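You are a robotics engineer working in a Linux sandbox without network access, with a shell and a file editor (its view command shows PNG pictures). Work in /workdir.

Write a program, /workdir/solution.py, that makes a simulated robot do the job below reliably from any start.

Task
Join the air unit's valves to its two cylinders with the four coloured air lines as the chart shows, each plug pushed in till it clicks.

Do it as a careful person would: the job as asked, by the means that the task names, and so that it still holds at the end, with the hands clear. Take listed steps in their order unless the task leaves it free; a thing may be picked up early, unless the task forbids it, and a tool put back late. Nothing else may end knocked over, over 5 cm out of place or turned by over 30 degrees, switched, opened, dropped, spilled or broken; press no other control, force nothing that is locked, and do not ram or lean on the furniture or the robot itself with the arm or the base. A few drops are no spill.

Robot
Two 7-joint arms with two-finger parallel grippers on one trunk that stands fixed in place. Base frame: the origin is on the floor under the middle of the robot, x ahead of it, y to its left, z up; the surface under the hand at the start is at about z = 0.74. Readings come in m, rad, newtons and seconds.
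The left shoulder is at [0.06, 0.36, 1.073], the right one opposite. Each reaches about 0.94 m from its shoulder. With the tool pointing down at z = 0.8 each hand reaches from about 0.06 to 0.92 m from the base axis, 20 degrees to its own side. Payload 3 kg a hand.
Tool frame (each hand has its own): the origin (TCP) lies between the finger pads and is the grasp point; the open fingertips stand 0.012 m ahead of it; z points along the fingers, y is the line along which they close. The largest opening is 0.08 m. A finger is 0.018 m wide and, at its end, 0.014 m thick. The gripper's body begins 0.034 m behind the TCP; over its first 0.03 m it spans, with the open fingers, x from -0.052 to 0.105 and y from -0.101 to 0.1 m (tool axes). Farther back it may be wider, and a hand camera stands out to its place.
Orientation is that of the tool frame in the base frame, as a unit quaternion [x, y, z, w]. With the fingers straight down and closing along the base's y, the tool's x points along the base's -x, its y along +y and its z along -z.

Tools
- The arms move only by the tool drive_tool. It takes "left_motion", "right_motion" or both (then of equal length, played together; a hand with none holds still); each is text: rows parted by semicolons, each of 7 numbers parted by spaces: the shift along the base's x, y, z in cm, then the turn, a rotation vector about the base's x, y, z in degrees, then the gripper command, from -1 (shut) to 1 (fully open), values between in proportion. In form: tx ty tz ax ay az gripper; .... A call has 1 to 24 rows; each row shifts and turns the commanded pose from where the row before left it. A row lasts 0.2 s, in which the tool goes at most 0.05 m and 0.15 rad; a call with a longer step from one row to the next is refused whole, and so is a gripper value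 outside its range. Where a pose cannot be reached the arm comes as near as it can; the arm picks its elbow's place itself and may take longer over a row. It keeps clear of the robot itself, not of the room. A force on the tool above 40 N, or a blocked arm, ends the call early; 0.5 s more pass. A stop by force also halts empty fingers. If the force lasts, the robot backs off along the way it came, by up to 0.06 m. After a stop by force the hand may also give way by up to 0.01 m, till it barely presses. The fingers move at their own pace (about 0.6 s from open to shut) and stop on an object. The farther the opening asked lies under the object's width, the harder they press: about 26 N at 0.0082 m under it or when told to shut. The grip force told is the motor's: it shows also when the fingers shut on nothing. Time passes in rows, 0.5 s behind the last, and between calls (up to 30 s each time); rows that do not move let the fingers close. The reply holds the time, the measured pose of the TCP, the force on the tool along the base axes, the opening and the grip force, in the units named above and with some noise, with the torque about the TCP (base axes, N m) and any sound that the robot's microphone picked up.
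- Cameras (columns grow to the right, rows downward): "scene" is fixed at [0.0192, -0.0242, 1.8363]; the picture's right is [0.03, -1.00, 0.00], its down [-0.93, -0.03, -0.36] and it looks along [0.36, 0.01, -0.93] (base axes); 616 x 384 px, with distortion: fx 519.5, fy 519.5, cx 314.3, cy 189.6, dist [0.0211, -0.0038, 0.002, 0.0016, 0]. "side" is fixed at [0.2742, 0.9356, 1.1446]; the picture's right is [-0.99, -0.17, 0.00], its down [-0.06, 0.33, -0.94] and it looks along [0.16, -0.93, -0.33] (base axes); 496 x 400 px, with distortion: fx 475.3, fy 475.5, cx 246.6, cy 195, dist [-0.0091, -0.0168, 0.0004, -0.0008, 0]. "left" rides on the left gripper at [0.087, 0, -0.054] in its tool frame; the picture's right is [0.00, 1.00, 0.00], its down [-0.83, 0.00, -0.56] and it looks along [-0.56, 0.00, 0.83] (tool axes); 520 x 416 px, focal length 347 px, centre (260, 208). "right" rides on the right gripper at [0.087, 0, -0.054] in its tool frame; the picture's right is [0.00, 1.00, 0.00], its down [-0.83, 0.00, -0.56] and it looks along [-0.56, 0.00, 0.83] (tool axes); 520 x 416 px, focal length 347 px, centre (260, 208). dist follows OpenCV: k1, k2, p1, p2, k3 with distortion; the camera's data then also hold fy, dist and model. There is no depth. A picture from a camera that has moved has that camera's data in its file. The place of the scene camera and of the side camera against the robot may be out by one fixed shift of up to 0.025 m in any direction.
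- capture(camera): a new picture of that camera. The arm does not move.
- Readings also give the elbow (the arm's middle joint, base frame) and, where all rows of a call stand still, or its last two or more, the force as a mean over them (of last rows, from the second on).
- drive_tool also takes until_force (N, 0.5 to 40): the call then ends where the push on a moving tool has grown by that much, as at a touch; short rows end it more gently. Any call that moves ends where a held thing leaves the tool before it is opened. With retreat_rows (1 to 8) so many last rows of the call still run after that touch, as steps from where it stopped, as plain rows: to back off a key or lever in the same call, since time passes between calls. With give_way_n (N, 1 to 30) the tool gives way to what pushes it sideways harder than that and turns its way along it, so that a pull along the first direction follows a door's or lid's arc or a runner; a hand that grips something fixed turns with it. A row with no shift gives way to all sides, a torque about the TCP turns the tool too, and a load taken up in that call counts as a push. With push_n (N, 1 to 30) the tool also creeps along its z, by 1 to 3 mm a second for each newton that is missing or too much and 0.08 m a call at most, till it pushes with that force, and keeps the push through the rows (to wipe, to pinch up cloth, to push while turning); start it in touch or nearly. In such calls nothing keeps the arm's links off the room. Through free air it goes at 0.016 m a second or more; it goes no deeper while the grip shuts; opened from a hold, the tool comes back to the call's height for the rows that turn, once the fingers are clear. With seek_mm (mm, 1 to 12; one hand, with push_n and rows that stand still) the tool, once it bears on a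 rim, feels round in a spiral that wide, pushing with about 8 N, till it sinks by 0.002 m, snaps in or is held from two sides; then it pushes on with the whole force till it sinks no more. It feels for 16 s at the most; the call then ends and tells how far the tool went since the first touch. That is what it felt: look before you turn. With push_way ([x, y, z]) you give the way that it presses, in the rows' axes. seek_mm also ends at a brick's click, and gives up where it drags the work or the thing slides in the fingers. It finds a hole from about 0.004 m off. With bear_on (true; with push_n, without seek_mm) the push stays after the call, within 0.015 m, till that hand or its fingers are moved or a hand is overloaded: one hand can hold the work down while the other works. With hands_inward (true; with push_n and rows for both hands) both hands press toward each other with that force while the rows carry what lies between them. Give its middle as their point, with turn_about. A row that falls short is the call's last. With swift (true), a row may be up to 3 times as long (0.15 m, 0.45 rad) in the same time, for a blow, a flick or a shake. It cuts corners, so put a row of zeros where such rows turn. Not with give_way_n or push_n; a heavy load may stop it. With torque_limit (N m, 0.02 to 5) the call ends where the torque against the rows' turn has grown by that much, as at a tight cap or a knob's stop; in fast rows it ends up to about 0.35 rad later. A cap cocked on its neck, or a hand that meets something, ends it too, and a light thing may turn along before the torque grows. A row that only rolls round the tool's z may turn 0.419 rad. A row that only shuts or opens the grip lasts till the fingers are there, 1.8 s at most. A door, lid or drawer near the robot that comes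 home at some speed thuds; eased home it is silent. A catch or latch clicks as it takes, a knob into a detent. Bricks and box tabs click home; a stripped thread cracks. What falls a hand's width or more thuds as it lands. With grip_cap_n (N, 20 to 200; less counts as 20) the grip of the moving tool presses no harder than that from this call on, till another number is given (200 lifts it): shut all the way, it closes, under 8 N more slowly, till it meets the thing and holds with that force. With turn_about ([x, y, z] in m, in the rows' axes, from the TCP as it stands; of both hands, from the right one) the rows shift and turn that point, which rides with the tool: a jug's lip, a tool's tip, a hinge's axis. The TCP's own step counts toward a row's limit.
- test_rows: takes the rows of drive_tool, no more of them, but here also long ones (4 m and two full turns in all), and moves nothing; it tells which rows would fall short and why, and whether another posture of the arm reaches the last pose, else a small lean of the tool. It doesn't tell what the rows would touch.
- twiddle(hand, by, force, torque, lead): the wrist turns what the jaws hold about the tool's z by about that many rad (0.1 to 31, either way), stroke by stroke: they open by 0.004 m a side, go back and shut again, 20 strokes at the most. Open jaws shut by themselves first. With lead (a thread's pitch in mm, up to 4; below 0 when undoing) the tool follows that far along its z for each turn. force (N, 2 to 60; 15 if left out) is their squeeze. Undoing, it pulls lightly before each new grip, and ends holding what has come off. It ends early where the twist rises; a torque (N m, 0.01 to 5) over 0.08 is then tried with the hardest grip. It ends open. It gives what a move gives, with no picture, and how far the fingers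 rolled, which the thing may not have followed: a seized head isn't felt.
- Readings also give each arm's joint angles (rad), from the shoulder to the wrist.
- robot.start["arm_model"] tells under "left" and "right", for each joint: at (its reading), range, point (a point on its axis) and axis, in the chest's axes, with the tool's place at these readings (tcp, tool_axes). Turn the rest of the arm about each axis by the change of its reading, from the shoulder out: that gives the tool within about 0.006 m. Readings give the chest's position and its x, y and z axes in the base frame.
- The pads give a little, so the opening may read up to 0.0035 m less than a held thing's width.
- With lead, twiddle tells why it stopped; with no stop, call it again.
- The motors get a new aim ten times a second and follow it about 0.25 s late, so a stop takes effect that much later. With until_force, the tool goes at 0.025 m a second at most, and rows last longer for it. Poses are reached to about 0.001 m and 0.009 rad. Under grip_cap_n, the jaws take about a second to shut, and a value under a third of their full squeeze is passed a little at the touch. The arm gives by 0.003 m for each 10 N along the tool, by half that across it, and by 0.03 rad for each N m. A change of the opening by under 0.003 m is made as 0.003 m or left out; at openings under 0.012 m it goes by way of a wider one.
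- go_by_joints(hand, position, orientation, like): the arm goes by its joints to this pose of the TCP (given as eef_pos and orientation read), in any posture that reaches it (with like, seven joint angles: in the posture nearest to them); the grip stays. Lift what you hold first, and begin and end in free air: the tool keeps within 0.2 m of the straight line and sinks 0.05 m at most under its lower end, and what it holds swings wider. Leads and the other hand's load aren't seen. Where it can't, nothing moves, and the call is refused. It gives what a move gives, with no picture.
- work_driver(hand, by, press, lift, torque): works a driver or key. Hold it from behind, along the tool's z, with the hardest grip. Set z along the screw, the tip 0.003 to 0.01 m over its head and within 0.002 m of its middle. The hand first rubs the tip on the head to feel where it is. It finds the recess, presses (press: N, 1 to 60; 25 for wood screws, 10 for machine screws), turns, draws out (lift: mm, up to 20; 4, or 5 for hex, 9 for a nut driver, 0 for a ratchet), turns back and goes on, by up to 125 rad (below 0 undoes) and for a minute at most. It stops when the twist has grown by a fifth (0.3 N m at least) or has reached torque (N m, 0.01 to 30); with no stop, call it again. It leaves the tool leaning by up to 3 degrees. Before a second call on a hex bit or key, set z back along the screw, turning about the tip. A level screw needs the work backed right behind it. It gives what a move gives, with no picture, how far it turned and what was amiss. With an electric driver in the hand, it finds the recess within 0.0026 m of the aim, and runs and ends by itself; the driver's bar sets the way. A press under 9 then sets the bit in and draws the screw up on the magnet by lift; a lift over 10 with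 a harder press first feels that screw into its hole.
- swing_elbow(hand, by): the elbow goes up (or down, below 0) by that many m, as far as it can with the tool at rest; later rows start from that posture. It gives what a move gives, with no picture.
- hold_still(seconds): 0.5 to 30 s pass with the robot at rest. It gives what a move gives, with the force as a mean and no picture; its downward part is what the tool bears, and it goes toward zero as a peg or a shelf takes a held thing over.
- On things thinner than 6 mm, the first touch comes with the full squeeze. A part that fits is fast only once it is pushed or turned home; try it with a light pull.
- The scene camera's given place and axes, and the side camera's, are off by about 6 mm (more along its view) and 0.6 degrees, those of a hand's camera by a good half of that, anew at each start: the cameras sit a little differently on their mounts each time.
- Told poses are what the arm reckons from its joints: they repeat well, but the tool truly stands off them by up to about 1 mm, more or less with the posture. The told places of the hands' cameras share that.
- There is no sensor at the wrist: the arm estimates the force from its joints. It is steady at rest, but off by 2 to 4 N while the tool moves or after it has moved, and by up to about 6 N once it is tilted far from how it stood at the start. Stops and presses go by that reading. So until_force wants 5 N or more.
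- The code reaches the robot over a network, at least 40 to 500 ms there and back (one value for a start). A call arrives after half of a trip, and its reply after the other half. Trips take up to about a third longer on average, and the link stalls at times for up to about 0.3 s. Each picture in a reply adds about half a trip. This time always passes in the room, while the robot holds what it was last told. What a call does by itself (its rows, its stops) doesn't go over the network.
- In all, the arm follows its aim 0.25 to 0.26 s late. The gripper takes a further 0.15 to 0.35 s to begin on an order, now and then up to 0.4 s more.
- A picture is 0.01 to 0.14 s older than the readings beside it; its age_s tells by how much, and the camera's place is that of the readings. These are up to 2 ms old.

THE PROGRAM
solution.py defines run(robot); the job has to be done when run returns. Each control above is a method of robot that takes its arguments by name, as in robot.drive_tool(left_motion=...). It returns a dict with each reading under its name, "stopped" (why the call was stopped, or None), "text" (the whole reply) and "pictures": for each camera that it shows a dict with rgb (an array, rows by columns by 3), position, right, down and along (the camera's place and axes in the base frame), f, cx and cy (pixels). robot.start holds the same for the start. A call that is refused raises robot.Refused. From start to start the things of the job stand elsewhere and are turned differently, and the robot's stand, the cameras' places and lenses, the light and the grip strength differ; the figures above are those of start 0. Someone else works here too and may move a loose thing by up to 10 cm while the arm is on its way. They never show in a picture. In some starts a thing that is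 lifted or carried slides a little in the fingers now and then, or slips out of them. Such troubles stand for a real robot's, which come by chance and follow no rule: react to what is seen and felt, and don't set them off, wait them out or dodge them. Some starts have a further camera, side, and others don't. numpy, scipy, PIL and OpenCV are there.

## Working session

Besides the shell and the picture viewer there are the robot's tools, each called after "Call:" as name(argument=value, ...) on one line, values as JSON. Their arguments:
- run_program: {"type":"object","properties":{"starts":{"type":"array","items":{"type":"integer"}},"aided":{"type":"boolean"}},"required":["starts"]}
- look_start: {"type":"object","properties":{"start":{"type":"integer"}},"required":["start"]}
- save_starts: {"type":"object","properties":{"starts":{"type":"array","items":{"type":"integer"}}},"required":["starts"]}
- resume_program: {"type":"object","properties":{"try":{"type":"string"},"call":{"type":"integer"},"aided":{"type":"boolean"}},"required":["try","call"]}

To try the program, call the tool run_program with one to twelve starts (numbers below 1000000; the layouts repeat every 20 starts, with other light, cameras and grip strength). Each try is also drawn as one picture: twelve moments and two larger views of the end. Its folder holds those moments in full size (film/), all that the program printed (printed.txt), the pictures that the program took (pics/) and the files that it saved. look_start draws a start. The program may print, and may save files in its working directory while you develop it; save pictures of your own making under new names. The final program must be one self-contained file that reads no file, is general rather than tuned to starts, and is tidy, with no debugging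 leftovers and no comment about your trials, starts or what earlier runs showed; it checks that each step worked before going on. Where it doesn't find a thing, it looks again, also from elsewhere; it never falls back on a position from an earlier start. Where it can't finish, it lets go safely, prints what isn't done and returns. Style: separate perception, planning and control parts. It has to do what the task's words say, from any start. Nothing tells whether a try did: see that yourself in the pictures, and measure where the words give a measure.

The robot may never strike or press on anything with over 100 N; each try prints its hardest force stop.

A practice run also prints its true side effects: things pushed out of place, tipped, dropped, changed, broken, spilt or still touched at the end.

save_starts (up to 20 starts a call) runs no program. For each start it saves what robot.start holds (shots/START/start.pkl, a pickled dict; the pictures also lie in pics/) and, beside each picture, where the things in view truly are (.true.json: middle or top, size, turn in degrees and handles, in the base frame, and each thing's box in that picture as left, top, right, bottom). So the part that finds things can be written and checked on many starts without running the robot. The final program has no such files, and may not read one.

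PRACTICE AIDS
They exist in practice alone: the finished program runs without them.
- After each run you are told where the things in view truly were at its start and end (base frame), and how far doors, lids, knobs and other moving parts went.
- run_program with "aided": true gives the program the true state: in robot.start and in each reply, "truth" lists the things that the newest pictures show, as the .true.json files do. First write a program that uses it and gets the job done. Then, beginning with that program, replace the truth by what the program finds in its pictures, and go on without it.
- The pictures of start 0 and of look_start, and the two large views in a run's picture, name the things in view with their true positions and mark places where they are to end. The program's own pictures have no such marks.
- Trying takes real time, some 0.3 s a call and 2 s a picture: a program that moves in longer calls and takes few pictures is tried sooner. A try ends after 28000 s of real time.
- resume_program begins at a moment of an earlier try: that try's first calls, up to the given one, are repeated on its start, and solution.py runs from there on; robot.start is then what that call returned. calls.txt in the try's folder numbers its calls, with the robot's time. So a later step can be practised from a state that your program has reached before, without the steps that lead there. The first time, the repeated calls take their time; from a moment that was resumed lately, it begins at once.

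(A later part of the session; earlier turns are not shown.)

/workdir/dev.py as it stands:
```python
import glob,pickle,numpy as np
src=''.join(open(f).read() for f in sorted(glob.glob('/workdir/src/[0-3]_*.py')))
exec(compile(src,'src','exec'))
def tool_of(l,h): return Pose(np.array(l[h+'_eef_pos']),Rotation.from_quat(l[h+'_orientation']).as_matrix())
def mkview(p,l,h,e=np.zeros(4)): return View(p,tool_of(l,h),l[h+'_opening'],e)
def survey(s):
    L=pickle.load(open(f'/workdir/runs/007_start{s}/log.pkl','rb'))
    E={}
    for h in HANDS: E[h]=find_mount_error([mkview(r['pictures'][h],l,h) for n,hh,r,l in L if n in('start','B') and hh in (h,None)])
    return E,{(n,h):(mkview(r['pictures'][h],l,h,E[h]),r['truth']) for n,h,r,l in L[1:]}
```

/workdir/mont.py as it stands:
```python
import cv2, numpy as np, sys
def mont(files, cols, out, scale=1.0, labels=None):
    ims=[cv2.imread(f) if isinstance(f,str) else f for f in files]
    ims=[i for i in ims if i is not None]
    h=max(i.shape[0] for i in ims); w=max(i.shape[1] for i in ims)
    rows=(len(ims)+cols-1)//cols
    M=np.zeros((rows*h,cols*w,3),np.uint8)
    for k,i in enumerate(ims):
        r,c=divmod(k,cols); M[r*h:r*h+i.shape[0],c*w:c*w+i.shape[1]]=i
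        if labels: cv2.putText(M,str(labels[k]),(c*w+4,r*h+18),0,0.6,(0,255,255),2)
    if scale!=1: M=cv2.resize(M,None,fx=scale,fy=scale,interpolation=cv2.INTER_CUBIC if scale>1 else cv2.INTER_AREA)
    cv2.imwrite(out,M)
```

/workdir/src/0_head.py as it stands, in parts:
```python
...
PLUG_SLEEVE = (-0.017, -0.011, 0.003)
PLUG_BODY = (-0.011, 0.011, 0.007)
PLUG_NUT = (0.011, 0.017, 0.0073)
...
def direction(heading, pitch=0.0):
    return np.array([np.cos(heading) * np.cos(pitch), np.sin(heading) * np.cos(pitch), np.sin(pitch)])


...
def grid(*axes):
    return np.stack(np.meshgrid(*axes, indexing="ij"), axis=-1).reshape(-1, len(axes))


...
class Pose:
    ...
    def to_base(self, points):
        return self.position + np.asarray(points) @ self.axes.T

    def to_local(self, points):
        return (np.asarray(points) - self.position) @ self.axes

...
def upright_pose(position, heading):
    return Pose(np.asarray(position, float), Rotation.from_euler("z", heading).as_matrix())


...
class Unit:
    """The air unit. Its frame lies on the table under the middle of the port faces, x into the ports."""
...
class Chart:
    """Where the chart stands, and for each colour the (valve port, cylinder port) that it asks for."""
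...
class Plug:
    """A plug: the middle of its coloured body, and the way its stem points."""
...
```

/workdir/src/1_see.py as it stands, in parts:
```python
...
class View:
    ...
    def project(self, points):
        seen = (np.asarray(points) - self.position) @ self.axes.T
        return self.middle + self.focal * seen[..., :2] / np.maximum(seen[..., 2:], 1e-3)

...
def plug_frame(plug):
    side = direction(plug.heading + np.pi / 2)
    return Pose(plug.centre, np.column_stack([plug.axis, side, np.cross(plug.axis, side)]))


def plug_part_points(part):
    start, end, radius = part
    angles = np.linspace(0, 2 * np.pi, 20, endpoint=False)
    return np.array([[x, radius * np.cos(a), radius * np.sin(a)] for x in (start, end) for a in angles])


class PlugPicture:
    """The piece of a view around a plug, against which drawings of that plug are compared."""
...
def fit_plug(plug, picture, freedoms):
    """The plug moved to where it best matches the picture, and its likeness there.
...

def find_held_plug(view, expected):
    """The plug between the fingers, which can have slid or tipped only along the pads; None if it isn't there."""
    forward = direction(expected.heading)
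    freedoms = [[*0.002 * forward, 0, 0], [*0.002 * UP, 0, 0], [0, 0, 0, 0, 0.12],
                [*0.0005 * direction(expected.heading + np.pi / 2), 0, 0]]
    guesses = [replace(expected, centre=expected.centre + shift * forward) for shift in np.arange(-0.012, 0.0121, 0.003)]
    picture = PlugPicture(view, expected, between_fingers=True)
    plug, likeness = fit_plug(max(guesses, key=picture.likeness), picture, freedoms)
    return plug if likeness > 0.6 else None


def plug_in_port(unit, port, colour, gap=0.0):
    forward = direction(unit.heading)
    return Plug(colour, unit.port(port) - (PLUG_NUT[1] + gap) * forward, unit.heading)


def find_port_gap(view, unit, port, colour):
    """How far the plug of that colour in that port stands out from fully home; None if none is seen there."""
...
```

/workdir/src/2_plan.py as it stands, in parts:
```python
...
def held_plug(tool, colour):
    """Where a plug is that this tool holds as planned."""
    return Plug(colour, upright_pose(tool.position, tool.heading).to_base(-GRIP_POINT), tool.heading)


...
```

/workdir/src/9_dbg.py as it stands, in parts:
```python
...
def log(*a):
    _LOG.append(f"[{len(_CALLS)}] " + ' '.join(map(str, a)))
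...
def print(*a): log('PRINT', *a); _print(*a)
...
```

```bash
cd /workdir && cat runs/010_start23/log.txt | grep -v -E "moves|ends" | cut -c1-200 | head -100; grep -E "held" runs/010_start0/log.txt | cut -c1-100
```

```text
[8] unit [0.5473 0.0382 0.736 ] -> [0.5436 0.0395 0.7386] -0.17 [0, 1, 2, 3, 4, 5, 6, 7]
[10] chart [0.327 0.025 0.   ] -16 {'red': (3, 0), 'yellow': (4, 7), 'green': (5, 6), 'blue': (2, 1)}
[15] grasp green moved [2.3 2.3] skew 0 open 0.026 cost 0.0 clear 0.0423
[17] down None [-0.3 -0.1  1.1]
[18] opening 0.013
[23] held (array([-9.2,  0.3, 10.2]), np.float64(2.3))
[25] touch [-2.8  0.3 -1.6] 0 False
[26] pushed [ 1.9  0.8 -1.8] 0 stopped in row 3 (right hand): it sank and bears again, or is held from two sides; the commanded pose is now the measured one [-2.4, 0.9, 0.1]
[27] pulled [ 0.7  0.4 -1.6] True [-1.5, 1.2, 0.2]
[30] held (array([-9.4,  0.3, 10. ]), np.float64(0.4))
[32] touch [-5.7  0.5 -0.6] 0 True
[33]     heard: snap
[33] pushed [ 6.   0.2 -1.8] 1 stopped in row 3 (right hand): it sank and bears again, or is held from two sides; the commanded pose is now the measured one [-3.2, 0.8, 1.0]
[34] pulled [ 6.   0.2 -1.7] True [-1.8, 0.9, 0.9]
[38] gap 0.4
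[43] grasp green moved [1.2 1.2] skew 24 open 0.035 cost 0.53 clear 0.0073
[45] down None [ 0.7 -0.4  0.3]
[46] opening 0.0128
[48] held (array([-10.7,   0.2,  10.6]), np.float64(3.9))
[50] touch [-5.6  0.9 -0.5] 0 True
[51]     heard: snap
[51] pushed [ 6.5  0.6 -2.9] 1 stopped in row 3 (right hand): it sank and bears again, or is held from two sides; the commanded pose is now the measured one [-2.0, 1.7, -0.5]
[52] pulled [ 6.4  0.5 -2.9] True [-1.0, 1.7, 0.2]
[56] gap 0.8
[61] grasp yellow moved [-1.5  0.6] skew 0 open 0.026 cost 0.0 clear 0.0321
[63] down None [ 0.7 -0.8  0.1]
[64] opening 0.0128
[69] held (array([-3.2,  0. ,  7.6]), np.float64(1.4))
[71] touch [-9.7 -0.4 -0.3] 0 True
[72]     heard: snap
[72] pushed [ 1.9  0.7 -0.2] 1 stopped in row 3 (left hand): it sank and bears again, or is held from two sides; the commanded pose is now the measured one [-1.1, 1.4, -0.6]
[73] pulled [ 1.9  0.8 -0.2] True [-0.3, 1.0, -0.2]
[77] gap -0.8
[82] grasp yellow moved [0.6 0.8] skew 24 open 0.035 cost 0.42 clear 0.0115
[84] down stopped in row 6 (right hand): the force on the tool changed by as much as was asked; the commanded pose now lies on the row's line, as far along as the tool got [-0.   0.5  0. ]
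[85] opening 0.013
[87] held (array([-8.4,  0.5,  8. ]), np.float64(2.2))
[89] touch [-6.2 -0.3 -0.5] 0 True
[90] pushed [0.7 0.  0.1] 0 stopped in row 3 (right hand): it sank and bears again, or is held from two sides; the commanded pose is now the measured one [-0.8, 0.9, 0.0]
[91] pulled [0.3 0.  0.1] True [-0.6, 1.0, 0.2]
[94] held (array([-7.9,  0.2,  7.1]), np.float64(1.4))
[96] touch [-7.  -0.   0.2] 0 True
[97]     heard: snap
[97] pushed [ 4.1  0.2 -0.5] 1 stopped in row 3 (right hand): it sank and bears again, or is held from two sides; the commanded pose is now the measured one [-1.6, 0.7, -0.3]
[98] pulled [ 4.   0.2 -0.5] True [-1.1, 0.3, 0.9]
[102] gap 0.1
[107] grasp blue moved [2.2 2.6] skew 0 open 0.026 cost 0.0 clear 0.0424
[109] down None [ 0.4 -0.1  0.9]
[110] opening 0.013
[115] held (array([-6. ,  0.4,  9.3]), np.float64(2.0))
[117] touch [-4.   0.3 -0.8] 0 True
[118] pushed [-1.2 -0.3  1.4] 0 stopped in row 3 (right hand): it sank and bears again, or is held from two sides; the commanded pose is now the measured one [-0.7, 0.1, 0.9]
[119] pulled [-1.3 -0.3  1.3] True [0.2, 0.7, 1.2]
[122] held (array([-7. ,  0.6, 10.8]), np.float64(0.2))
[124] touch [-2.3 -0.2 -0.9] 0 True
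[125]     heard: snap
[125] pushed [ 5.1 -0.2 -0.9] 1 stopped in row 3 (right hand): it sank and bears again, or is held from two sides; the commanded pose is now the measured one [-1.5, 0.9, 0.6]
[126] pulled [ 5.  -0.2 -1. ] True [0.5, 1.3, 0.3]
[130] gap 0.9
[135] grasp blue moved [-1.4  0.9] skew 0 open 0.026 cost 0.61 clear 0.0039
[137] down None [-0.5 -0.   0.4]
[138] opening 0.013
[140] held (array([-8.5,  0.1, 10.3]), np.float64(2.1))
[142] touch [-6.9 -0.  -0.5] 0 True
[143]     heard: snap
[143] pushed [ 5.1  0.7 -1.8] 1 stopped in row 3 (left hand): it sank and bears again, or is held from two sides; the commanded pose is now the measured one [2.2, -2.0, -2.9]
[144] pulled [-1.6  1.  -1.5] False [2.8, -1.0, -1.0]
[145]     heard: pop
[147] held (array([-9.8, -0.1, 11.6]), np.float64(2.4))
[147] PRINT blue to CLAMP OUT: the plug does not sit well between the fingers
[156] grasp blue moved [-2.   0.6] skew 0 open 0.026 cost 0.0 clear 0.0181
[158] down None [-0.7  0.1  0.4]
[159] opening 0.0128
[161] held (array([-8.7,  0.3, 10.8]), np.float64(2.7))
[163] touch [-6.5 -0.   0.5] 0 True
[164]     heard: snap
[164] pushed [ 5.9  1.  -2.8] 1 stopped in row 3 (right hand): it sank and bears again, or is held from two sides; the commanded pose is now the measured one [-1.2, 0.2, 0.6]
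[165] pulled [ 5.8  1.  -2.8] True [-0.1, 0.6, 0.5]
[169] gap 2.0
[174] grasp red moved [-2.5  0.5] skew 0 open 0.026 cost 0.0 clear 0.0514
[176] down None [-0.2  0.5  0. ]
[177] opening 0.0128
[182] held (array([-6.3,  0.2,  8.7]), np.float64(2.0))
[184] touch [-2.8  0.8 -0.7] 0 True
[185] pushed [-0.5  1.7 -0.4] 0 stopped in row 3 (left hand): it sank and bears again, or is held from two sides; the commanded pose is now the measured one [-0.7, 0.3, -0.2]
[186] pulled [-2.6  1.7 -0.2] True [-1.2, 0.5, 1.4]
[189] held (array([-5.9,  0.3,  8.5]), np.float64(1.4))
[191] touch [-6.7  0.6 -0.9] 0 True
[192]     heard: snap
[192] pushed [ 3.1  0.6 -0.7] 1 stopped in row 3 (left hand): it sank and bears again, or is held from two sides; the commanded pose is now the measured one [-2.2, 0.5, -0.5]
[193] pulled [ 3.1  0.7 -0.6] True [-0.9, 0.3, -1.0]
[197] gap -0.7
[202] grasp red moved [-1.7  1.2] skew -36 open 0.042 cost 0.68 clear 0.0132
[204] down None [-0.3 -0.3  0.4]
[205] opening 0.013
[207] held (array([-20.5,   0.1,  12.4]), np.float64(1.2))
[207] PRINT red to CLAMP IN: the plug does not sit well between the fingers
[216] grasp red moved [-1.6  0.9] skew 0 open 0.026 cost 0.0 clear 0.0186
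[218] down None [ 0.2 -0.4  0. ]
[219] opening 0.013
[23] held (array([-6.2,  0.1, 22.7]), np.float64(20.2))
[40] held (array([-8.8,  0.1, 13.9]), np.float64(5.6))
[57] held (array([-10. ,   0.4,  11.3]), np.float64(-1.2))
[74] held (array([-12.6,   0.7,  14.3]), np.float64(2.2))
[91] held (array([-14.5,   0.2,  15.5]), np.float64(2.9))
[108] held (array([-9.8,  0.4, 11.5]), np.float64(3.0))
[125] held (array([-13.4,   0.1,  16.6]), np.float64(4.1))
[142] held (array([-13.8,   0.7,  14.4]), np.float64(2.8))
[159] held (array([-13.4,   0.1,  15.3]), np.float64(1.9))
[176] held (array([-9.2,  0.7, 11.3]), np.float64(-0.1))
[193] held (array([-11.6,   0.1,  12.6]), np.float64(1.1))
[210] held (array([-12.7,   1. ,  12.5]), np.float64(1.2))
[227] held (array([-9.9,  1. , 12.9]), np.float64(0.5))
[244] held (array([-14.2,  -0.1,  13.9]), np.float64(0.1))
[261] held (array([-13.3,  -0.2,  12.9]), np.float64(0.2))
[278] held (array([-5.9,  0.5, 12.2]), np.float64(1.8))
[295] held (array([-10.6,  -0.1,  12.4]), np.float64(1.7))
[312] held (array([-8.3,  0.5, 10.1]), np.float64(-1.4))
[315] pushed [ 6.3 -0.2 -0.5] 1 stopped in row 3 (left hand): it sank and bears again, or is held fr
[330] held (array([-11.4,   0.2,   9.4]), np.float64(-0.4))
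[344] held (array([-6. , -0.1,  8.8]), np.float64(-4.8))
[347] pushed [ 4.7  1.2 -2.8] 1 stopped in row 3 (right hand): it sank and bears again, or is held f
[365] held (array([-8.5,  0.1, 12.2]), np.float64(3.7))
[388] held (array([-6.6, -0.4,  8.3]), np.float64(-3.3))
[391] pushed [ 2.5  0.9 -0.3] 0 stopped in row 3 (right hand): it sank and bears again, or is held f
[395] held (array([-5.7, -0.1,  9. ]), np.float64(-4.9))
[398] pushed [ 5.3  0.2 -1.8] 1 stopped in row 3 (right hand): it sank and bears again, or is held f
```

View /workdir/runs/010_start23/film.png

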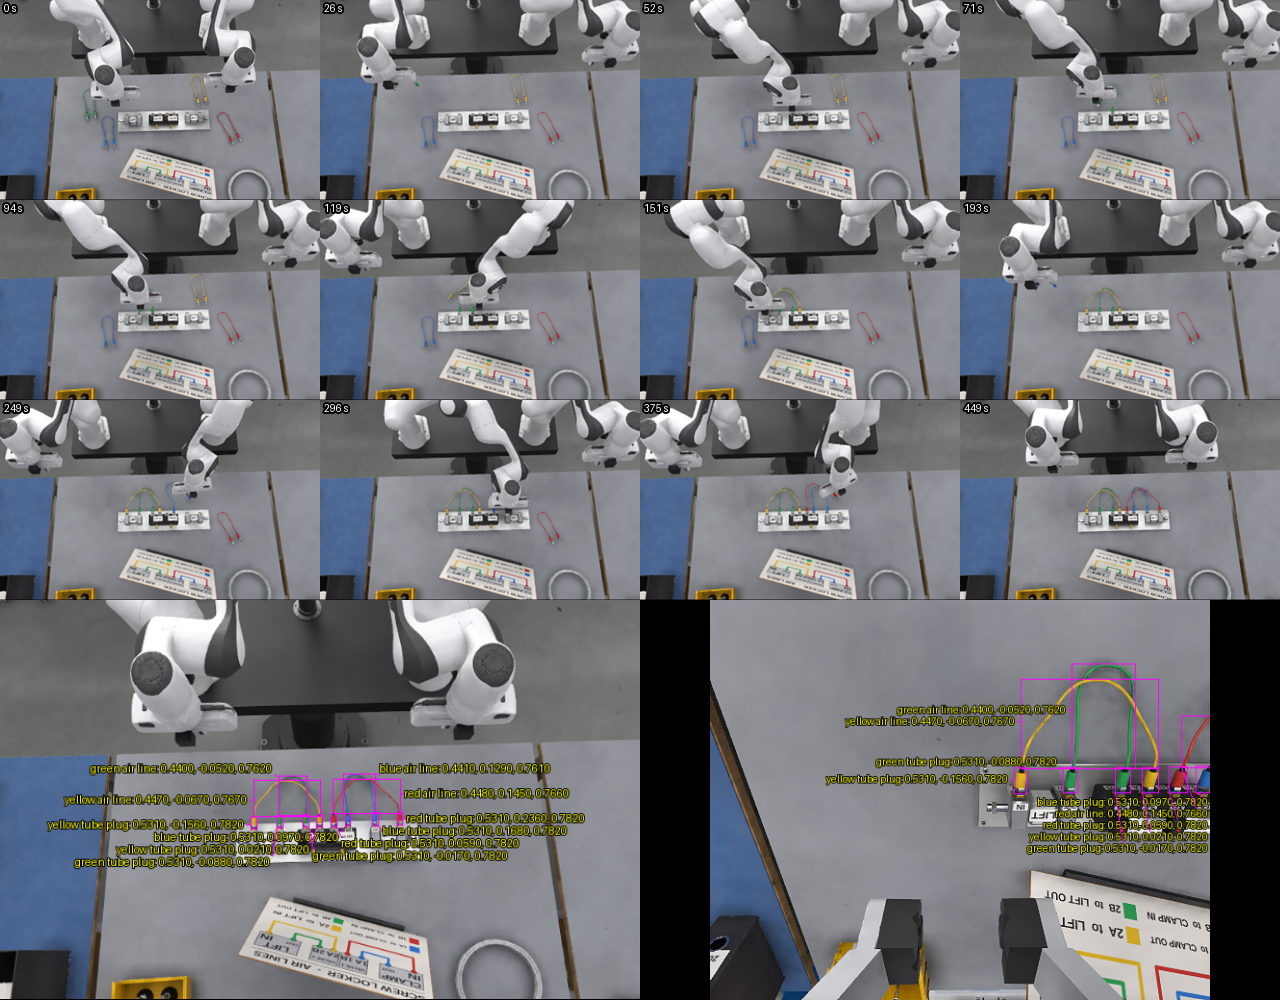

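```bash
cd /workdir && cat >> dev.py <<'E'
import json,re,os
from PIL import Image
class Run:
    def __init__(s,d):
        s.d=d if os.path.isdir(d) else sorted(glob.glob('/workdir/runs/'+d+'*'))[0]
        s.L=pickle.load(open(s.d+'/log.pkl','rb')); s.calls=[None]+s.L['calls']; s.log=open(s.d+'/log.txt').read().splitlines()
        s.unit=Unit(upright_pose(*s.L['unit'])); c=s.L['chart']; s.chart=c and Chart(upright_pose(c[0],c[1]),c[2])
    def reading(s,n):
        while s.calls[n][0]=='capture' or 'left_eef_pos' not in s.calls[n][2]: n-=1
        return s.calls[n][2]
    def hand(s,n): return s.calls[n][1]['camera']
    def picture(s,n):
        h=s.hand(n); j=json.load(open(f'{s.d}/pics/{n:03d}_{h}.json')); j['rgb']=np.array(Image.open(f'{s.d}/pics/{n:03d}_{h}.png').convert('RGB')); return j
    def view(s,n): h=s.hand(n); return mkview(s.picture(n),s.reading(n),h,s.L['mount'][h])
    def marks(s,tag): return [(int(m.group(1)),m.group(2)) for l in s.log for m in [re.match(r'\[(\d+)\] '+tag+r'(.*)',l)] if m]
    def true_plugs(s,n):
        out=[]
        for t in s.calls[n][2].get('truth',[]):
            if 'tube plug' in t['name']:
                h=np.radians(t['yaw']+90); p=np.radians(90-t['tilt']); out.append(Plug(t['name'].split()[0],np.array(t['centre'])-0.0065*direction(h,p),h,p))
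        return out
def outline(im,view,plug,col,z=1):
    f=plug_frame(plug)
    for part in (PLUG_SLEEVE,PLUG_BODY,PLUG_NUT):
        cv2.polylines(im,[cv2.convexHull(np.rint(view.project(f.to_base(plug_part_points(part)))*z).astype(np.int32))],True,col,1)
E
cat runs/010_start0/pics/023_right.json | head -c 600; echo; cat > t11.py <<'E'
from dev import *
from mont import mont
ims=[]
for d,k in (('010_start0',[0,1,2,3,17,22]),('010_start23',[0,3,5,7,11,14])):
    R=Run(d); M=R.marks('held')
    for n,txt in [M[i] for i in k if i<len(M)]:
        v=R.view(n); T=min(R.true_plugs(n),key=lambda p:np.linalg.norm(p.centre-v.tool.position))
        im=R.picture(n)['rgb'][...,::-1].copy()
        outline(im,v,held_plug(v.tool,T.colour),(255,255,255))
        print(d,n,txt,'true',(1000*plug_frame(T).to_local(v.tool.position)).round(1),round(np.degrees(T.pitch)))
        ims.append(im[0:200,160:360])
mont(ims,6,'v/a.png',1.4)
E
python3 t11.py
```

```text
cat: runs/010_start0/pics/023_right.json: No such file or directory
Traceback (most recent call last):
  File "/workdir/t11.py", line 7, in <module>
    v=R.view(n); T=min(R.true_plugs(n),key=lambda p:np.linalg.norm(p.centre-v.tool.position))
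  File "/workdir/dev.py", line 24, in view
    def view(s,n): h=s.hand(n); return mkview(s.picture(n),s.reading(n),h,s.L['mount'][h])
                                              ~~~~~~~~~^^^
  File "/workdir/dev.py", line 23, in picture
    h=s.hand(n); j=json.load(open(f'{s.d}/pics/{n:03d}_{h}.json')); j['rgb']=np.array(Image.open(f'{s.d}/pics/{n:03d}_{h}.png').convert('RGB')); return j
                             ~~~~^^^^^^^^^^^^^^^^^^^^^^^^^^^^^^^^
FileNotFoundError: [Errno 2] No such file or directory: '/workdir/runs/010_start0/pics/023_right.json'
```

View /workdir/v/a.png

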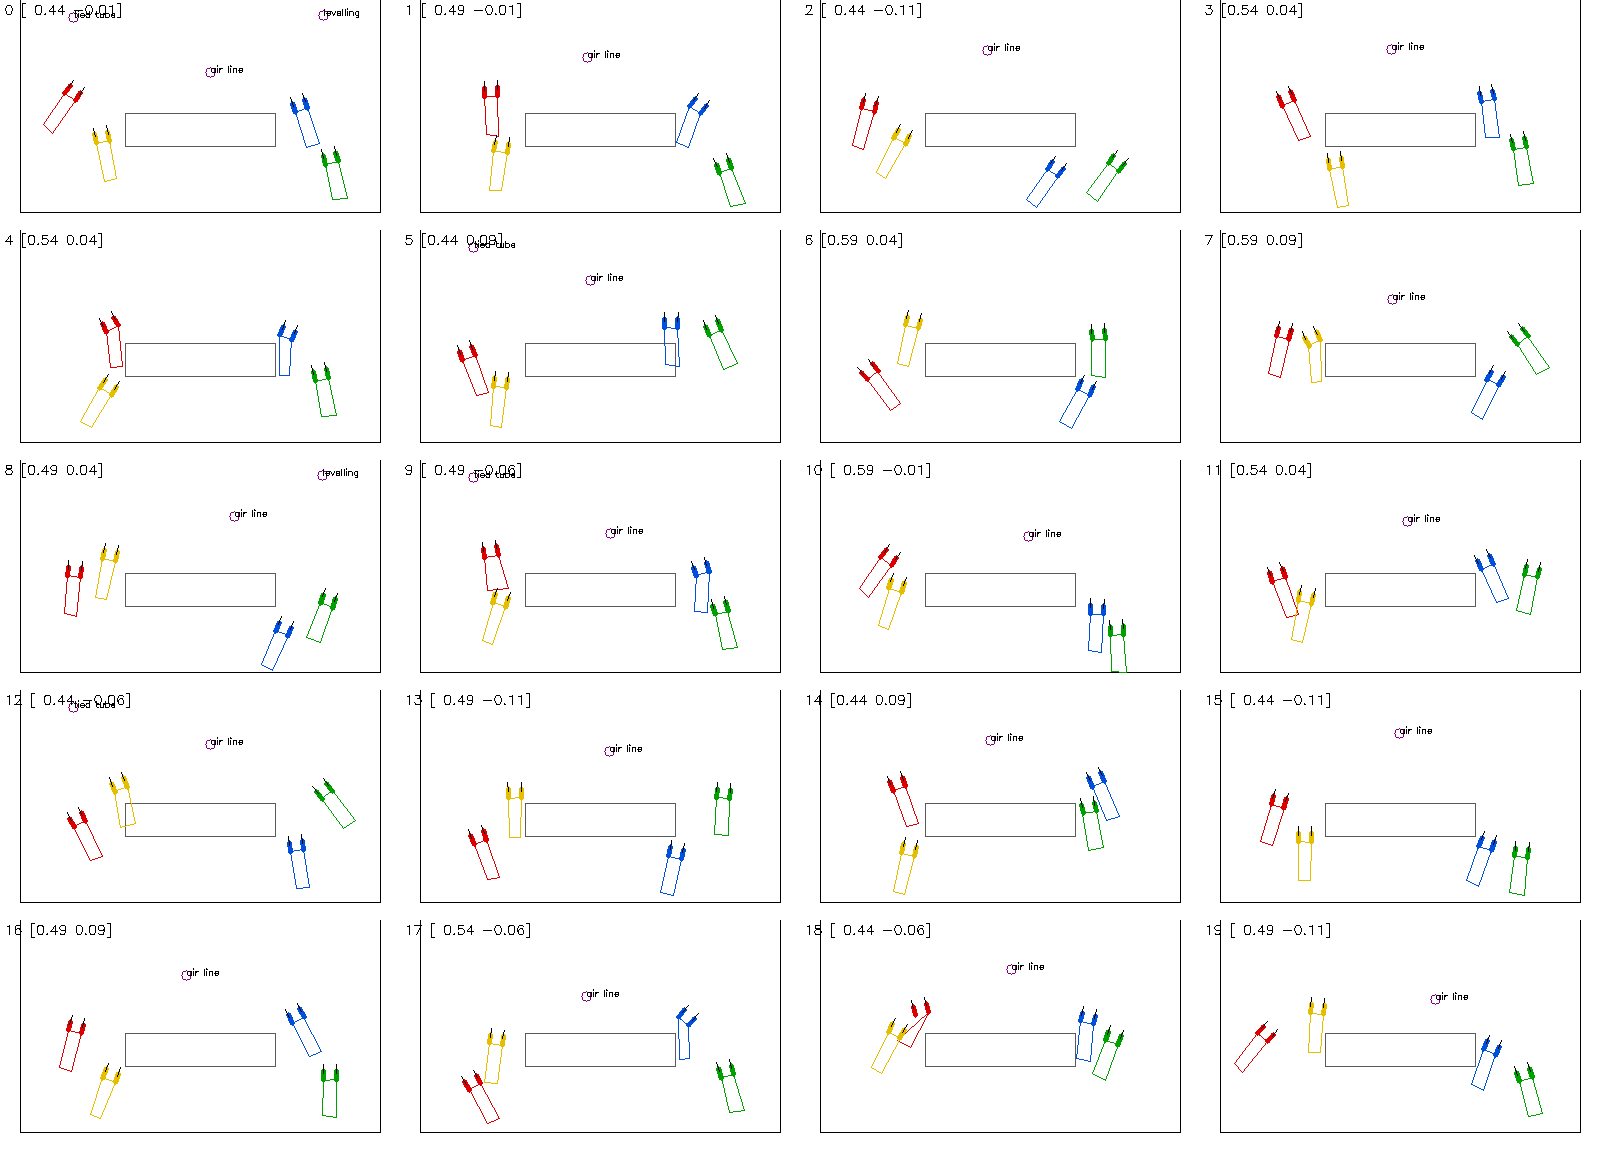

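```bash
cd /workdir && ls runs/010_start0/pics | grep png | tr '\n' ' '; echo; ls runs/010_start23/pics | grep png | tr '\n' ' '; cat runs/010_start23/pics/001_left.json | head -c 700; df -h . | tail -1; du -sh runs
```

```text
000_left.png 000_right.png 000_scene.png 000_side.png 001_left.png 002_right.png 004_left.png 005_right.png 008_left.png 009_right.png 011_left.png 014_left.png 015_right.png 017_right.png 028_right.png 036_left.png 037_right.png 039_right.png 050_right.png 058_left.png 059_right.png 061_left.png 072_left.png 080_left.png 081_right.png 083_left.png 094_left.png 101_left.png 102_right.png 104_right.png 114_right.png 121_left.png 122_right.png 124_left.png 134_left.png 141_left.png 142_right.png 144_right.png 153_right.png 160_left.png 161_right.png 163_left.png 173_left.png 179_left.png 180_right.png 183_right.png 192_right.png 198_left.png 199_right.png 202_left.png 211_left.png 217_left.png 218_right.png 220_right.png 229_right.png 236_left.png 237_right.png 239_left.png 248_left.png 254_left.png 255_right.png 257_left.png 266_left.png 273_left.png 274_right.png 276_right.png 285_right.png 291_left.png 292_right.png 294_right.png 303_right.png 309_left.png 310_right.png 312_left.png 321_left.png 327_left.png 328_right.png 331_right.png 339_right.png 345_left.png 347_right.png 349_left.png 357_left.png 366_left.png 368_left.png 369_right.png 371_left.png 376_left.png 383_left.png 384_right.png 386_right.png 391_right.png 399_right.png 401_left.png 402_right.png 405_left.png 413_left.png 419_left.png 420_right.png 423_left.png 424_right.png 426_left.png 427_right.png 429_right.png 437_right.png 445_right.png 453_right.png 455_left.png 456_right.png 
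000_left.png 000_right.png 000_scene.png 000_side.png 001_left.png 002_right.png 004_left.png 005_right.png 008_left.png 009_right.png 011_left.png 014_left.png 015_right.png 017_right.png 028_right.png 037_right.png 048_right.png 050_left.png 051_right.png 054_right.png 060_right.png 071_right.png 073_left.png 074_right.png 077_left.png 088_left.png 097_left.png 100_left.png 101_right.png 103_right.png 109_right.png 118_right.png 127_right.png 129_left.png 130_right.png 133_right.png 142_right.png 151_right.png 160_right.png 162_left.png 163_right.png 166_left.png 171_left.png 179_left.png 186_left.png 187_right.png 189_right.png 194_right.png 203_right.png 206_left.png 207_right.png 209_left.png 218_left.png 226_left.png 234_left.png 236_left.png 237_right.png 240_left.png 245_left.png 251_left.png 252_right.png 255_right.png 260_right.png 268_right.png 277_right.png 279_left.png 280_right.png {"position": [0.4046, 0.3151, 1.1355], "right": [-0.001, 1.0, 0.0002], "down": [0.8274, 0.0007, 0.5616], "along": [0.5616, 0.0007, -0.8274], "f": 346.8, "cx": 260.0, "cy": 208.0, "age_s": 0.048}/dev/vda        252G  1.9G   80G   3% /
443M	runs
```

```bash
cd /workdir && python3 - <<'E'
s=open('dev.py').read()
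s=s.replace("""        h=s.hand(n); j=json.load(open(f'{s.d}/pics/{n:03d}_{h}.json')); j['rgb']=np.array(Image.open(f'{s.d}/pics/{n:03d}_{h}.png').convert('RGB')); return j""",
"""        F=sorted((f for f in glob.glob(s.d+'/pics/*.png') if not os.path.basename(f).startswith('000')),key=lambda f:int(os.path.basename(f).split('_')[0]))
        f=F[sum(c[0]=='capture' for c in s.calls[1:n])]; assert s.hand(n) in os.path.basename(f)
        j=json.load(open(f[:-3]+'json')); j['rgb']=np.array(Image.open(f).convert('RGB')); j['file']=f; return j""")
open('dev.py','w').write(s)
E
python3 t11.py
```

```text
010_start0 23  (array([-6.2,  0.1, 22.7]), np.float64(20.2)) true [-5.1  1.3  5.7] -16
010_start0 40  (array([-8.8,  0.1, 13.9]), np.float64(5.6)) true [-3.3  0.4  6.1] -3
010_start0 57  (array([-10. ,   0.4,  11.3]), np.float64(-1.2)) true [-0.5 -0.1  8.2] 4
010_start0 74  (array([-12.6,   0.7,  14.3]), np.float64(2.2)) true [-0.8 -0.4  7.6] 1
010_start0 312  (array([-8.3,  0.5, 10.1]), np.float64(-1.4)) true [ 0.1 -0.   7.7] 3
010_start0 395  (array([-5.7, -0.1,  9. ]), np.float64(-4.9)) true [ 2.3 -0.1  7.9] 5
010_start23 23  (array([-9.2,  0.3, 10.2]), np.float64(2.3)) true [-2.1 -0.2  5.4] -1
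010_start23 69  (array([-3.2,  0. ,  7.6]), np.float64(1.4)) true [-0.4  0.9  5.4] 0
010_start23 94  (array([-7.9,  0.2,  7.1]), np.float64(1.4)) true [-3.2  0.3  4.3] 0
010_start23 122  (array([-7. ,  0.6, 10.8]), np.float64(0.2)) true [-0.6  0.2  7.7] 1
010_start23 182  (array([-6.3,  0.2,  8.7]), np.float64(2.0)) true [-0.7  0.5  5.7] 0
010_start23 221  (array([-6.4,  0.4,  8.6]), np.float64(0.7)) true [-0.8 -0.2  6. ] 1
```

View /workdir/v/a.png

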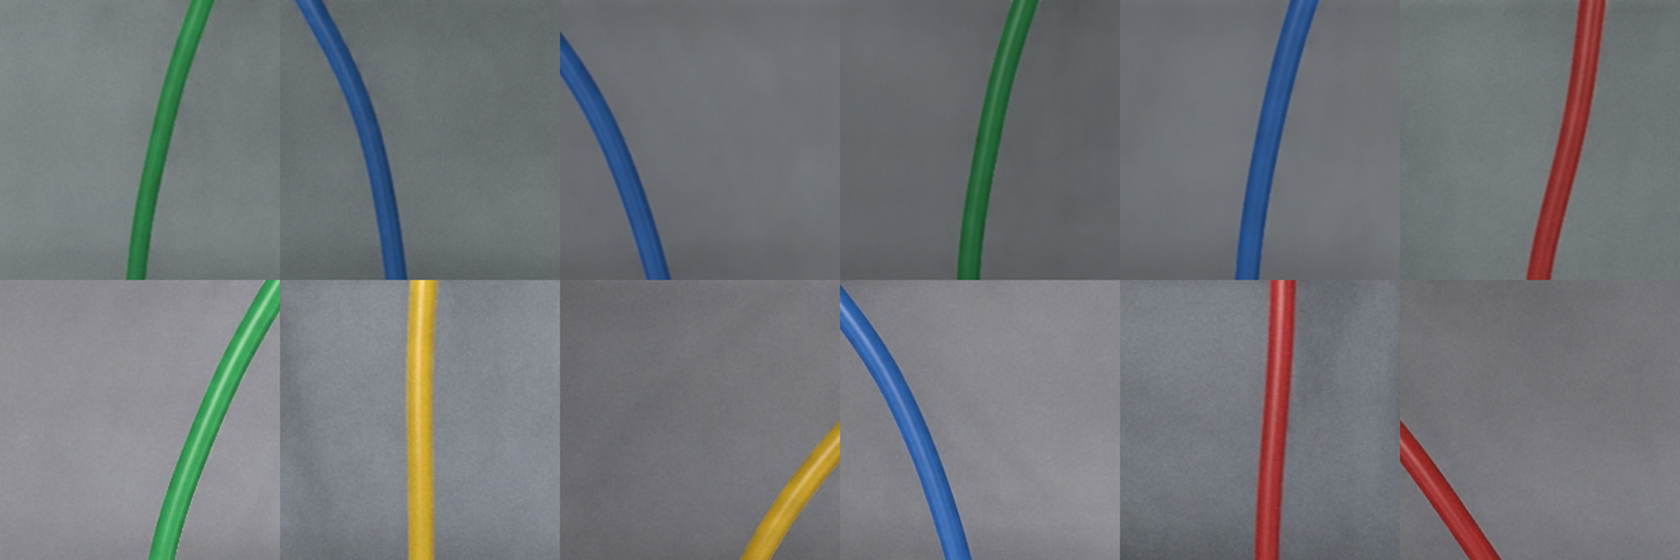

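```bash
cd /workdir && sed -i 's/im\[0:200,160:360\]/im[276:416,190:330]/; s/mont(ims,6,.v\/a.png.,1.4)/mont(ims,6,"v\/a.png",2.0)/; s/^        outline(im,v,held_plug.*$//' t11.py && python3 t11.py >/dev/null; python3 - <<'E'
from dev import *
R=Run('010_start0')
for n in range(14,24):
    c=R.calls[n]; print(n,c[0],c[2].get('right_eef_pos'),c[2].get('right_opening'),c[2].get('right_finger_force'),[(t['centre'],t['yaw'],t['tilt']) for t in c[2].get('truth',[]) if 'green tube' in t['name']])
print('\n'.join(R.log[:12]))
for n,t in R.marks('held'):
    v=R.reading(n); h=R.hand(n); tool=tool_of(v,h); T=min(R.true_plugs(n),key=lambda p:np.linalg.norm(p.centre-tool.position))
    print(n,h,T.colour,(1000*plug_frame(T).to_local(tool.position)).round(1),round(np.degrees(T.pitch)),round(np.degrees(T.heading-tool.heading)),v[h+'_opening'],v[h+'_finger_force'])
E
```

```text
14 drive_tool [0.3707, -0.4293, 0.845] 0.04 0.0 [([0.381, -0.423, 0.747], -75.0, 90), ([0.392, -0.465, 0.747], -75.0, 90)]
15 capture None None None [([0.381, -0.423, 0.747], -75.0, 90), ([0.392, -0.465, 0.747], -75.0, 90)]
16 drive_tool [0.3723, -0.4227, 0.7846] 0.026 0.1 [([0.381, -0.423, 0.747], -75.0, 90), ([0.392, -0.465, 0.747], -75.0, 90)]
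17 drive_tool [0.3728, -0.4238, 0.7546] 0.026 0.0 [([0.381, -0.423, 0.747], -75.0, 90), ([0.392, -0.465, 0.747], -75.0, 90)]
18 drive_tool [0.3728, -0.4238, 0.7546] 0.0126 25.5 [([0.381, -0.422, 0.747], -76.0, 90), ([0.392, -0.465, 0.747], -75.0, 90)]
19 drive_tool [0.3705, -0.4233, 1.1092] 0.0126 26.1 [([0.379, -0.423, 1.1], -88.0, 106), ([0.358, -0.461, 0.795], 112.0, 13)]
20 drive_tool [0.3779, -0.1383, 1.109] 0.0126 25.9 [([0.387, -0.138, 1.1], -88.0, 106), ([0.312, -0.12, 0.791], 99.0, 3)]
21 drive_tool [0.2924, -0.0666, 0.8351] 0.0126 26.0 [([0.302, -0.067, 0.826], -89.0, 106), ([0.35, -0.188, 0.747], -119.0, 91)]
22 drive_tool [0.3934, -0.067, 0.8147] 0.0126 25.9 [([0.403, -0.068, 0.806], -88.0, 106), ([0.35, -0.178, 0.747], -125.0, 90)]
23 capture None None None [([0.403, -0.068, 0.806], -88.0, 106), ([0.35, -0.178, 0.747], -125.0, 90)]
[8] unit [ 0.4466 -0.0118  0.736 ] -> [ 0.4431 -0.0104  0.7397] -0.28 [0, 1, 2, 3, 4, 5, 6, 7]
[10] chart [ 0.246 -0.035  0.   ] -10 {'red': (3, 0), 'yellow': (4, 7), 'green': (5, 6), 'blue': (2, 1)}
[13] ends {'red': [(0.141, 0.407, -35), (0.166, 0.445, -34)], 'yellow': [(0.01, 0.305, 9), (0.002, 0.348, 10)], 'green': [(-0.068, -0.418, 15), (-0.057, -0.46, 16)], 'blue': [(0.107, -0.316, 19), (0.122, -0.358, 19)]}
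[13] moves [('green', 'right', 5, np.float64(3.93), -1.0), ('blue', 'right', 2, np.float64(4.15), 1.0), ('green', 'right', 6, np.float64(4.46), 1.0), ('blue', 'right', 1, np.float64(5.22), -1.0), ('yellow', 'left', 4, np.float64(6.76), -1.0), ('red', 'left', 0, np.float64(7.21), -1.0)]
[15] grasp green moved [1.6 5. ] skew 0 open 0.026 cost 0.0 clear 0.0871
[17] down None [ 0.3 -0.5  0.3]
[18] opening 0.0126
[23] held (array([-6.2,  0.1, 22.7]), np.float64(20.2))
[23] PRINT green to 2B: the plug does not sit well between the fingers
[30] ends {'red': [(0.142, 0.408, -34), (0.166, 0.444, -35)], 'yellow': [(0.01, 0.305, 10), (0.002, 0.348, 10)], 'green': [(-0.083, -0.163, -9), (-0.131, -0.043, 20)], 'blue': [(0.106, -0.315, 19), (0.121, -0.356, 18)]}
[30] moves [('blue', 'right', 2, np.float64(4.15), 1.0), ('green', 'left', 5, np.float64(4.18), -1.0), ('green', 'right', 6, np.float64(4.46), 1.0), ('green', 'left', 6, np.float64(4.83), 1.0), ('blue', 'right', 1, np.float64(5.22), -1.0), ('green', 'right', 5, np.float64(5.43), -1.0)]
[32] grasp blue moved [2.2 3.4] skew 0 open 0.026 cost 0.0 clear 0.0122
23 right green [-5.1  1.3  5.7] -16 2 0.0126 25.9
40 right blue [-3.3  0.4  6.1] -3 1 0.0128 26.5
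57 left blue [-0.5 -0.1  8.2] 4 0 0.0128 25.8
74 left green [-0.8 -0.4  7.6] 1 0 0.0126 26.2
91 right green [-4.5  1.5  7.3] 0 0 0.0128 26.1
108 left blue [-0.4  0.2  6.1] 0 0 0.013 26.1
125 right blue [-3.3  0.1  7.4] 0 0 0.0126 25.4
142 left green [-1.1 -0.1  7. ] 1 0 0.0128 25.6
159 right green [-3.4  1.7  7.9] 1 0 0.0126 26.3
176 left blue [-0.6  0.2  8.4] 3 0 0.0128 25.7
193 right blue [-3.7  1.4  7.8] 1 0 0.0128 25.5
210 left green [-1.2 -0.5  7.2] 1 0 0.0128 25.5
227 left blue [-0.3  0.3  8.3] 2 0 0.0126 25.9
244 right green [-1.9  1.4  8.1] 2 0 0.0128 25.4
261 right blue [-3.1  0.9  7.4] 2 0 0.0128 25.7
278 left blue [ 0.  -0.2  8.8] 0 0 0.0126 26.2
295 right blue [-2.8  0.5  7.7] 1 -1 0.0128 26.1
312 left blue [ 0.1 -0.   7.7] 3 0 0.0126 26.1
330 left blue [-1.8 -0.9  6.4] 3 0 0.013 26.3
344 right blue [0.6 1.3 6.8] 5 -2 0.0128 26.1
365 left red [-1.2 -0.6  7.6] -1 0 0.0126 26.6
388 right red [ 0.6 -0.6  7. ] 4 0 0.0128 26.1
395 right red [ 2.3 -0.1  7.9] 5 0 0.0128 25.9
```

View /workdir/v/a.png

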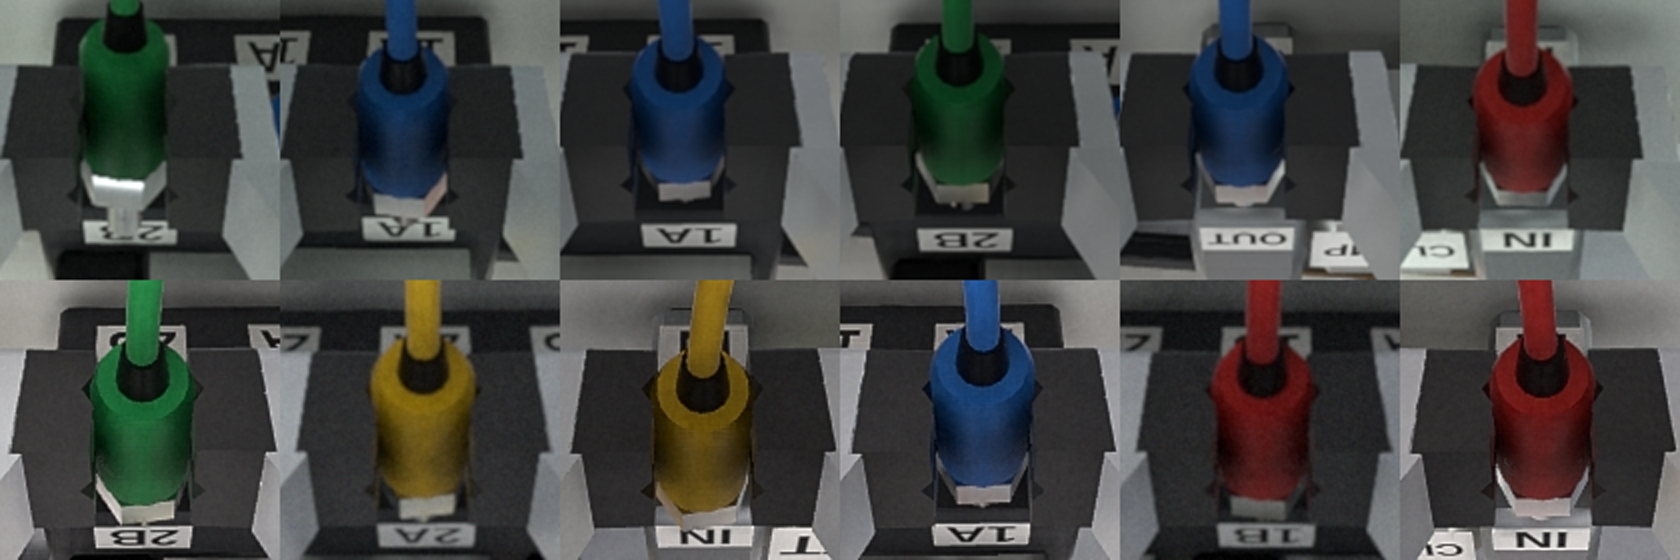

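```bash
cd /workdir && sed -i "s/p=np.radians(90-t\['tilt'\])/p=np.radians(t['tilt']-90)/" dev.py && python3 - <<'E'
s=open('src/1_see.py').read()
a=s.index('def find_held_plug'); b=s.index('def plug_in_port')
s=s[:a]+'''def find_held_plug(view, expected):
    """The plug between the fingers, which can have slid or tipped only along the pads; None if it isn't there.

    A slide along the line of sight hardly shows, so only the slide across it is sought.
    """
    side = direction(expected.heading + np.pi / 2)
    across = np.cross(side, expected.centre - view.position)
    across /= np.linalg.norm(across)
    freedoms = [[*0.0015 * across, 0, 0], [0, 0, 0, 0, 0.1], [*0.0005 * side, 0, 0]]
    guesses = [replace(expected, centre=expected.centre + shift * across, pitch=pitch)
               for shift, pitch in grid(np.arange(-0.006, 0.0061, 0.002), [-0.25, 0, 0.25])]
    picture = PlugPicture(view, expected, between_fingers=True)
    plug, likeness = fit_plug(max(guesses, key=picture.likeness), picture, freedoms)
    return plug if likeness > 0.6 else None


'''+s[b:]
open('src/1_see.py','w').write(s)
E
cat > t12.py <<'E'
from dev import *
import sys
for d in sys.argv[1:]:
    R=Run(d)
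    for n,t in R.marks('held'):
        v=R.view(n); tool=v.tool; T=min(R.true_plugs(n),key=lambda p:np.linalg.norm(p.centre-tool.position))
        e=held_plug(tool,T.colour); p=find_held_plug(v,e); F=plug_frame(e)
        tip=lambda q:(1000*F.to_local(q.centre+0.03*q.axis)-[30,0,0]).round(1)
        print(d,n,R.hand(n)[0],T.colour[0],'true tip',tip(T),round(np.degrees(T.pitch)),'| est',p and (tip(p),round(np.degrees(p.pitch),1),round(PlugPicture(v,e,True).likeness(p),2)))
E
python3 t12.py 010_start0 010_start23
```

```text
010_start0 23 r g true tip [ 0.2 -0.2  5.4] 16 | est (array([-2.6,  0.3,  1.7]), np.float64(10.3), np.float32(0.71))
010_start0 40 r b true tip [1.  0.3 2.2] 3 | est (array([-0.5,  0. , -0.2]), np.float64(1.5), np.float32(0.81))
010_start0 57 l b true tip [-1.   0.3 -1.7] -4 | est (array([-0.1, -0.2, -2.4]), np.float64(-4.7), np.float32(0.83))
010_start0 74 l g true tip [-1.1  0.5 -0.3] -1 | est (array([-0.1, -0.2, -1.7]), np.float64(-2.9), np.float32(0.71))
010_start0 91 r g true tip [ 2.5 -1.2  0.3] 0 | est (array([-0.2,  0.2, -1.8]), np.float64(-2.8), np.float32(0.7))
010_start0 108 l b true tip [-1.6 -0.1  1.5] 0 | est (array([ 0.4, -0.2,  0.3]), np.float64(-0.7), np.float32(0.84))
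010_start0 125 r b true tip [1.3 0.2 0.2] 0 | est (array([-0.7,  0.3, -2.2]), np.float64(-1.9), np.float32(0.76))
010_start0 142 l g true tip [-0.8  0.3  0.3] -1 | est (array([ 0.2, -0.3, -1. ]), np.float64(-2.7), np.float32(0.68))
010_start0 159 r g true tip [ 1.5 -1.6 -0.5] -1 | est (array([-0.6,  0.2, -2.6]), np.float64(-3.3), np.float32(0.72))
010_start0 176 l b true tip [-1.  -0.1 -1.6] -3 | est (array([-0.1, -0.5, -2. ]), np.float64(-3.7), np.float32(0.84))
010_start0 193 r b true tip [ 1.8 -1.1 -0.4] -1 | est (array([-0. ,  0.1, -1.5]), np.float64(-3.0), np.float32(0.8))
010_start0 210 l g true tip [-0.7  0.4  0.1] -1 | est (array([ 0.4, -0.6, -0.8]), np.float64(-3.1), np.float32(0.72))
010_start0 227 l b true tip [-1.4 -0.2 -1.3] -2 | est (array([-0.4, -0.7, -2.3]), np.float64(-3.2), np.float32(0.82))
010_start0 244 r g true tip [ 0.2 -1.2 -1. ] -2 | est (array([-0.2,  0.3, -2.5]), np.float64(-4.7), np.float32(0.74))
010_start0 261 r b true tip [ 1.4 -0.7 -0.3] -2 | est (array([ 0.1,  0.5, -1.9]), np.float64(-4.2), np.float32(0.8))
010_start0 278 l b true tip [-2.   0.4 -1.2] 0 | est (array([-0.9, -0.3, -1.9]), np.float64(-0.8), np.float32(0.85))
010_start0 295 r b true tip [ 0.9 -0.8 -0.3] -1 | est (array([-0.1,  0.2, -1.4]), np.float64(-2.4), np.float32(0.82))
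010_start0 312 l b true tip [-1.7  0.1 -1. ] -3 | est (array([ 0.1, -0.3, -1.7]), np.float64(-3.9), np.float32(0.83))
010_start0 330 l b true tip [0.1 0.8 0.4] -3 | est (array([1.3, 0.1, 0.2]), np.float64(-3.8), np.float32(0.8))
010_start0 344 r b true tip [-2.2 -2.2 -0.7] -5 | est (array([-0.2,  0.1, -3.2]), np.float64(-6.2), np.float32(0.82))
010_start0 365 l r true tip [-0.9  0.8  0.3] 1 | est (array([-0.1,  0. , -0.1]), np.float64(0.1), np.float32(0.84))
010_start0 388 r r true tip [-2.2  0.7 -0.6] -4 | est (array([ 0.3,  0.4, -1.9]), np.float64(-5.1), np.float32(0.84))
010_start0 395 r r true tip [-3.7  0.3 -1.9] -5 | est (array([-0.4,  0.2, -3.6]), np.float64(-6.3), np.float32(0.84))
010_start23 23 r g true tip [-0.   0.3  2.5] 1 | est (array([ 0.6, -0.5,  0.5]), np.float64(-1.0), np.float32(0.8))
010_start23 30 r g true tip [ 0.3 -0.   1.7] -1 | est (array([ 0.5, -0.4, -0.2]), np.float64(-2.4), np.float32(0.79))
010_start23 48 r g true tip [ 1.1 -0.2  3.2] 2 | est (array([ 0.9, -0.3,  1.7]), np.float64(0.2), np.float32(0.77))
010_start23 69 l y true tip [-1.6 -1.2  2.2] 0 | est (array([ 0.3, -0. ,  1.1]), np.float64(0.9), np.float32(0.85))
010_start23 87 r y true tip [0.6 0.2 2.7] 0 | est (array([ 1.3, -0.4,  2.2]), np.float64(-0.4), np.float32(0.85))
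010_start23 94 r y true tip [ 1.2 -0.2  3.3] 0 | est (array([ 1.5, -0.2,  2.4]), np.float64(-0.5), np.float32(0.84))
010_start23 115 r b true tip [-1.3 -0.5  1.7] 1 | est (array([ 0.2, -0.3,  0.4]), np.float64(-0.0), np.float32(0.83))
010_start23 122 r b true tip [-1.3 -0.1 -0.4] -1 | est (array([-0.4, -0.6, -1.9]), np.float64(-2.4), np.float32(0.82))
010_start23 140 l b true tip [-0.2 -0.7  2.5] 1 | est (array([ 0.4, -0. ,  0.3]), np.float64(-0.7), np.float32(0.82))
010_start23 147 l b true tip [-0.5 -0.7  1.6] 0 | est (array([ 0.2,  0. , -0.3]), np.float64(-1.3), np.float32(0.83))
010_start23 161 r b true tip [0.4 0.5 2.3] 1 | est (array([ 0.3, -0.3,  0.1]), np.float64(-0.8), np.float32(0.82))
010_start23 182 l r true tip [-1.3 -0.4  1.9] 0 | est (array([ 0.6, -0.2,  1.1]), np.float64(-0.0), np.float32(0.85))
010_start23 189 l r true tip [-0.7 -1.1  2. ] 0 | est (array([ 0.5, -0.3,  0.8]), np.float64(-0.4), np.float32(0.85))
010_start23 207 l r true tip [ 7.8 -0.1 -0.2] -2 | est (array([ 1.7, -0.2,  0.7]), np.float64(-5.0), np.float32(0.73))
010_start23 221 r r true tip [-1.1  0.1  1.3] -1 | est (array([ 0.6, -0.4,  0.4]), np.float64(-1.1), np.float32(0.84))
010_start23 228 r r true tip [-0.8 -0.1  0.9] -1 | est (array([ 0.2, -0.2, -0.7]), np.float64(-2.2), np.float32(0.83))
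```

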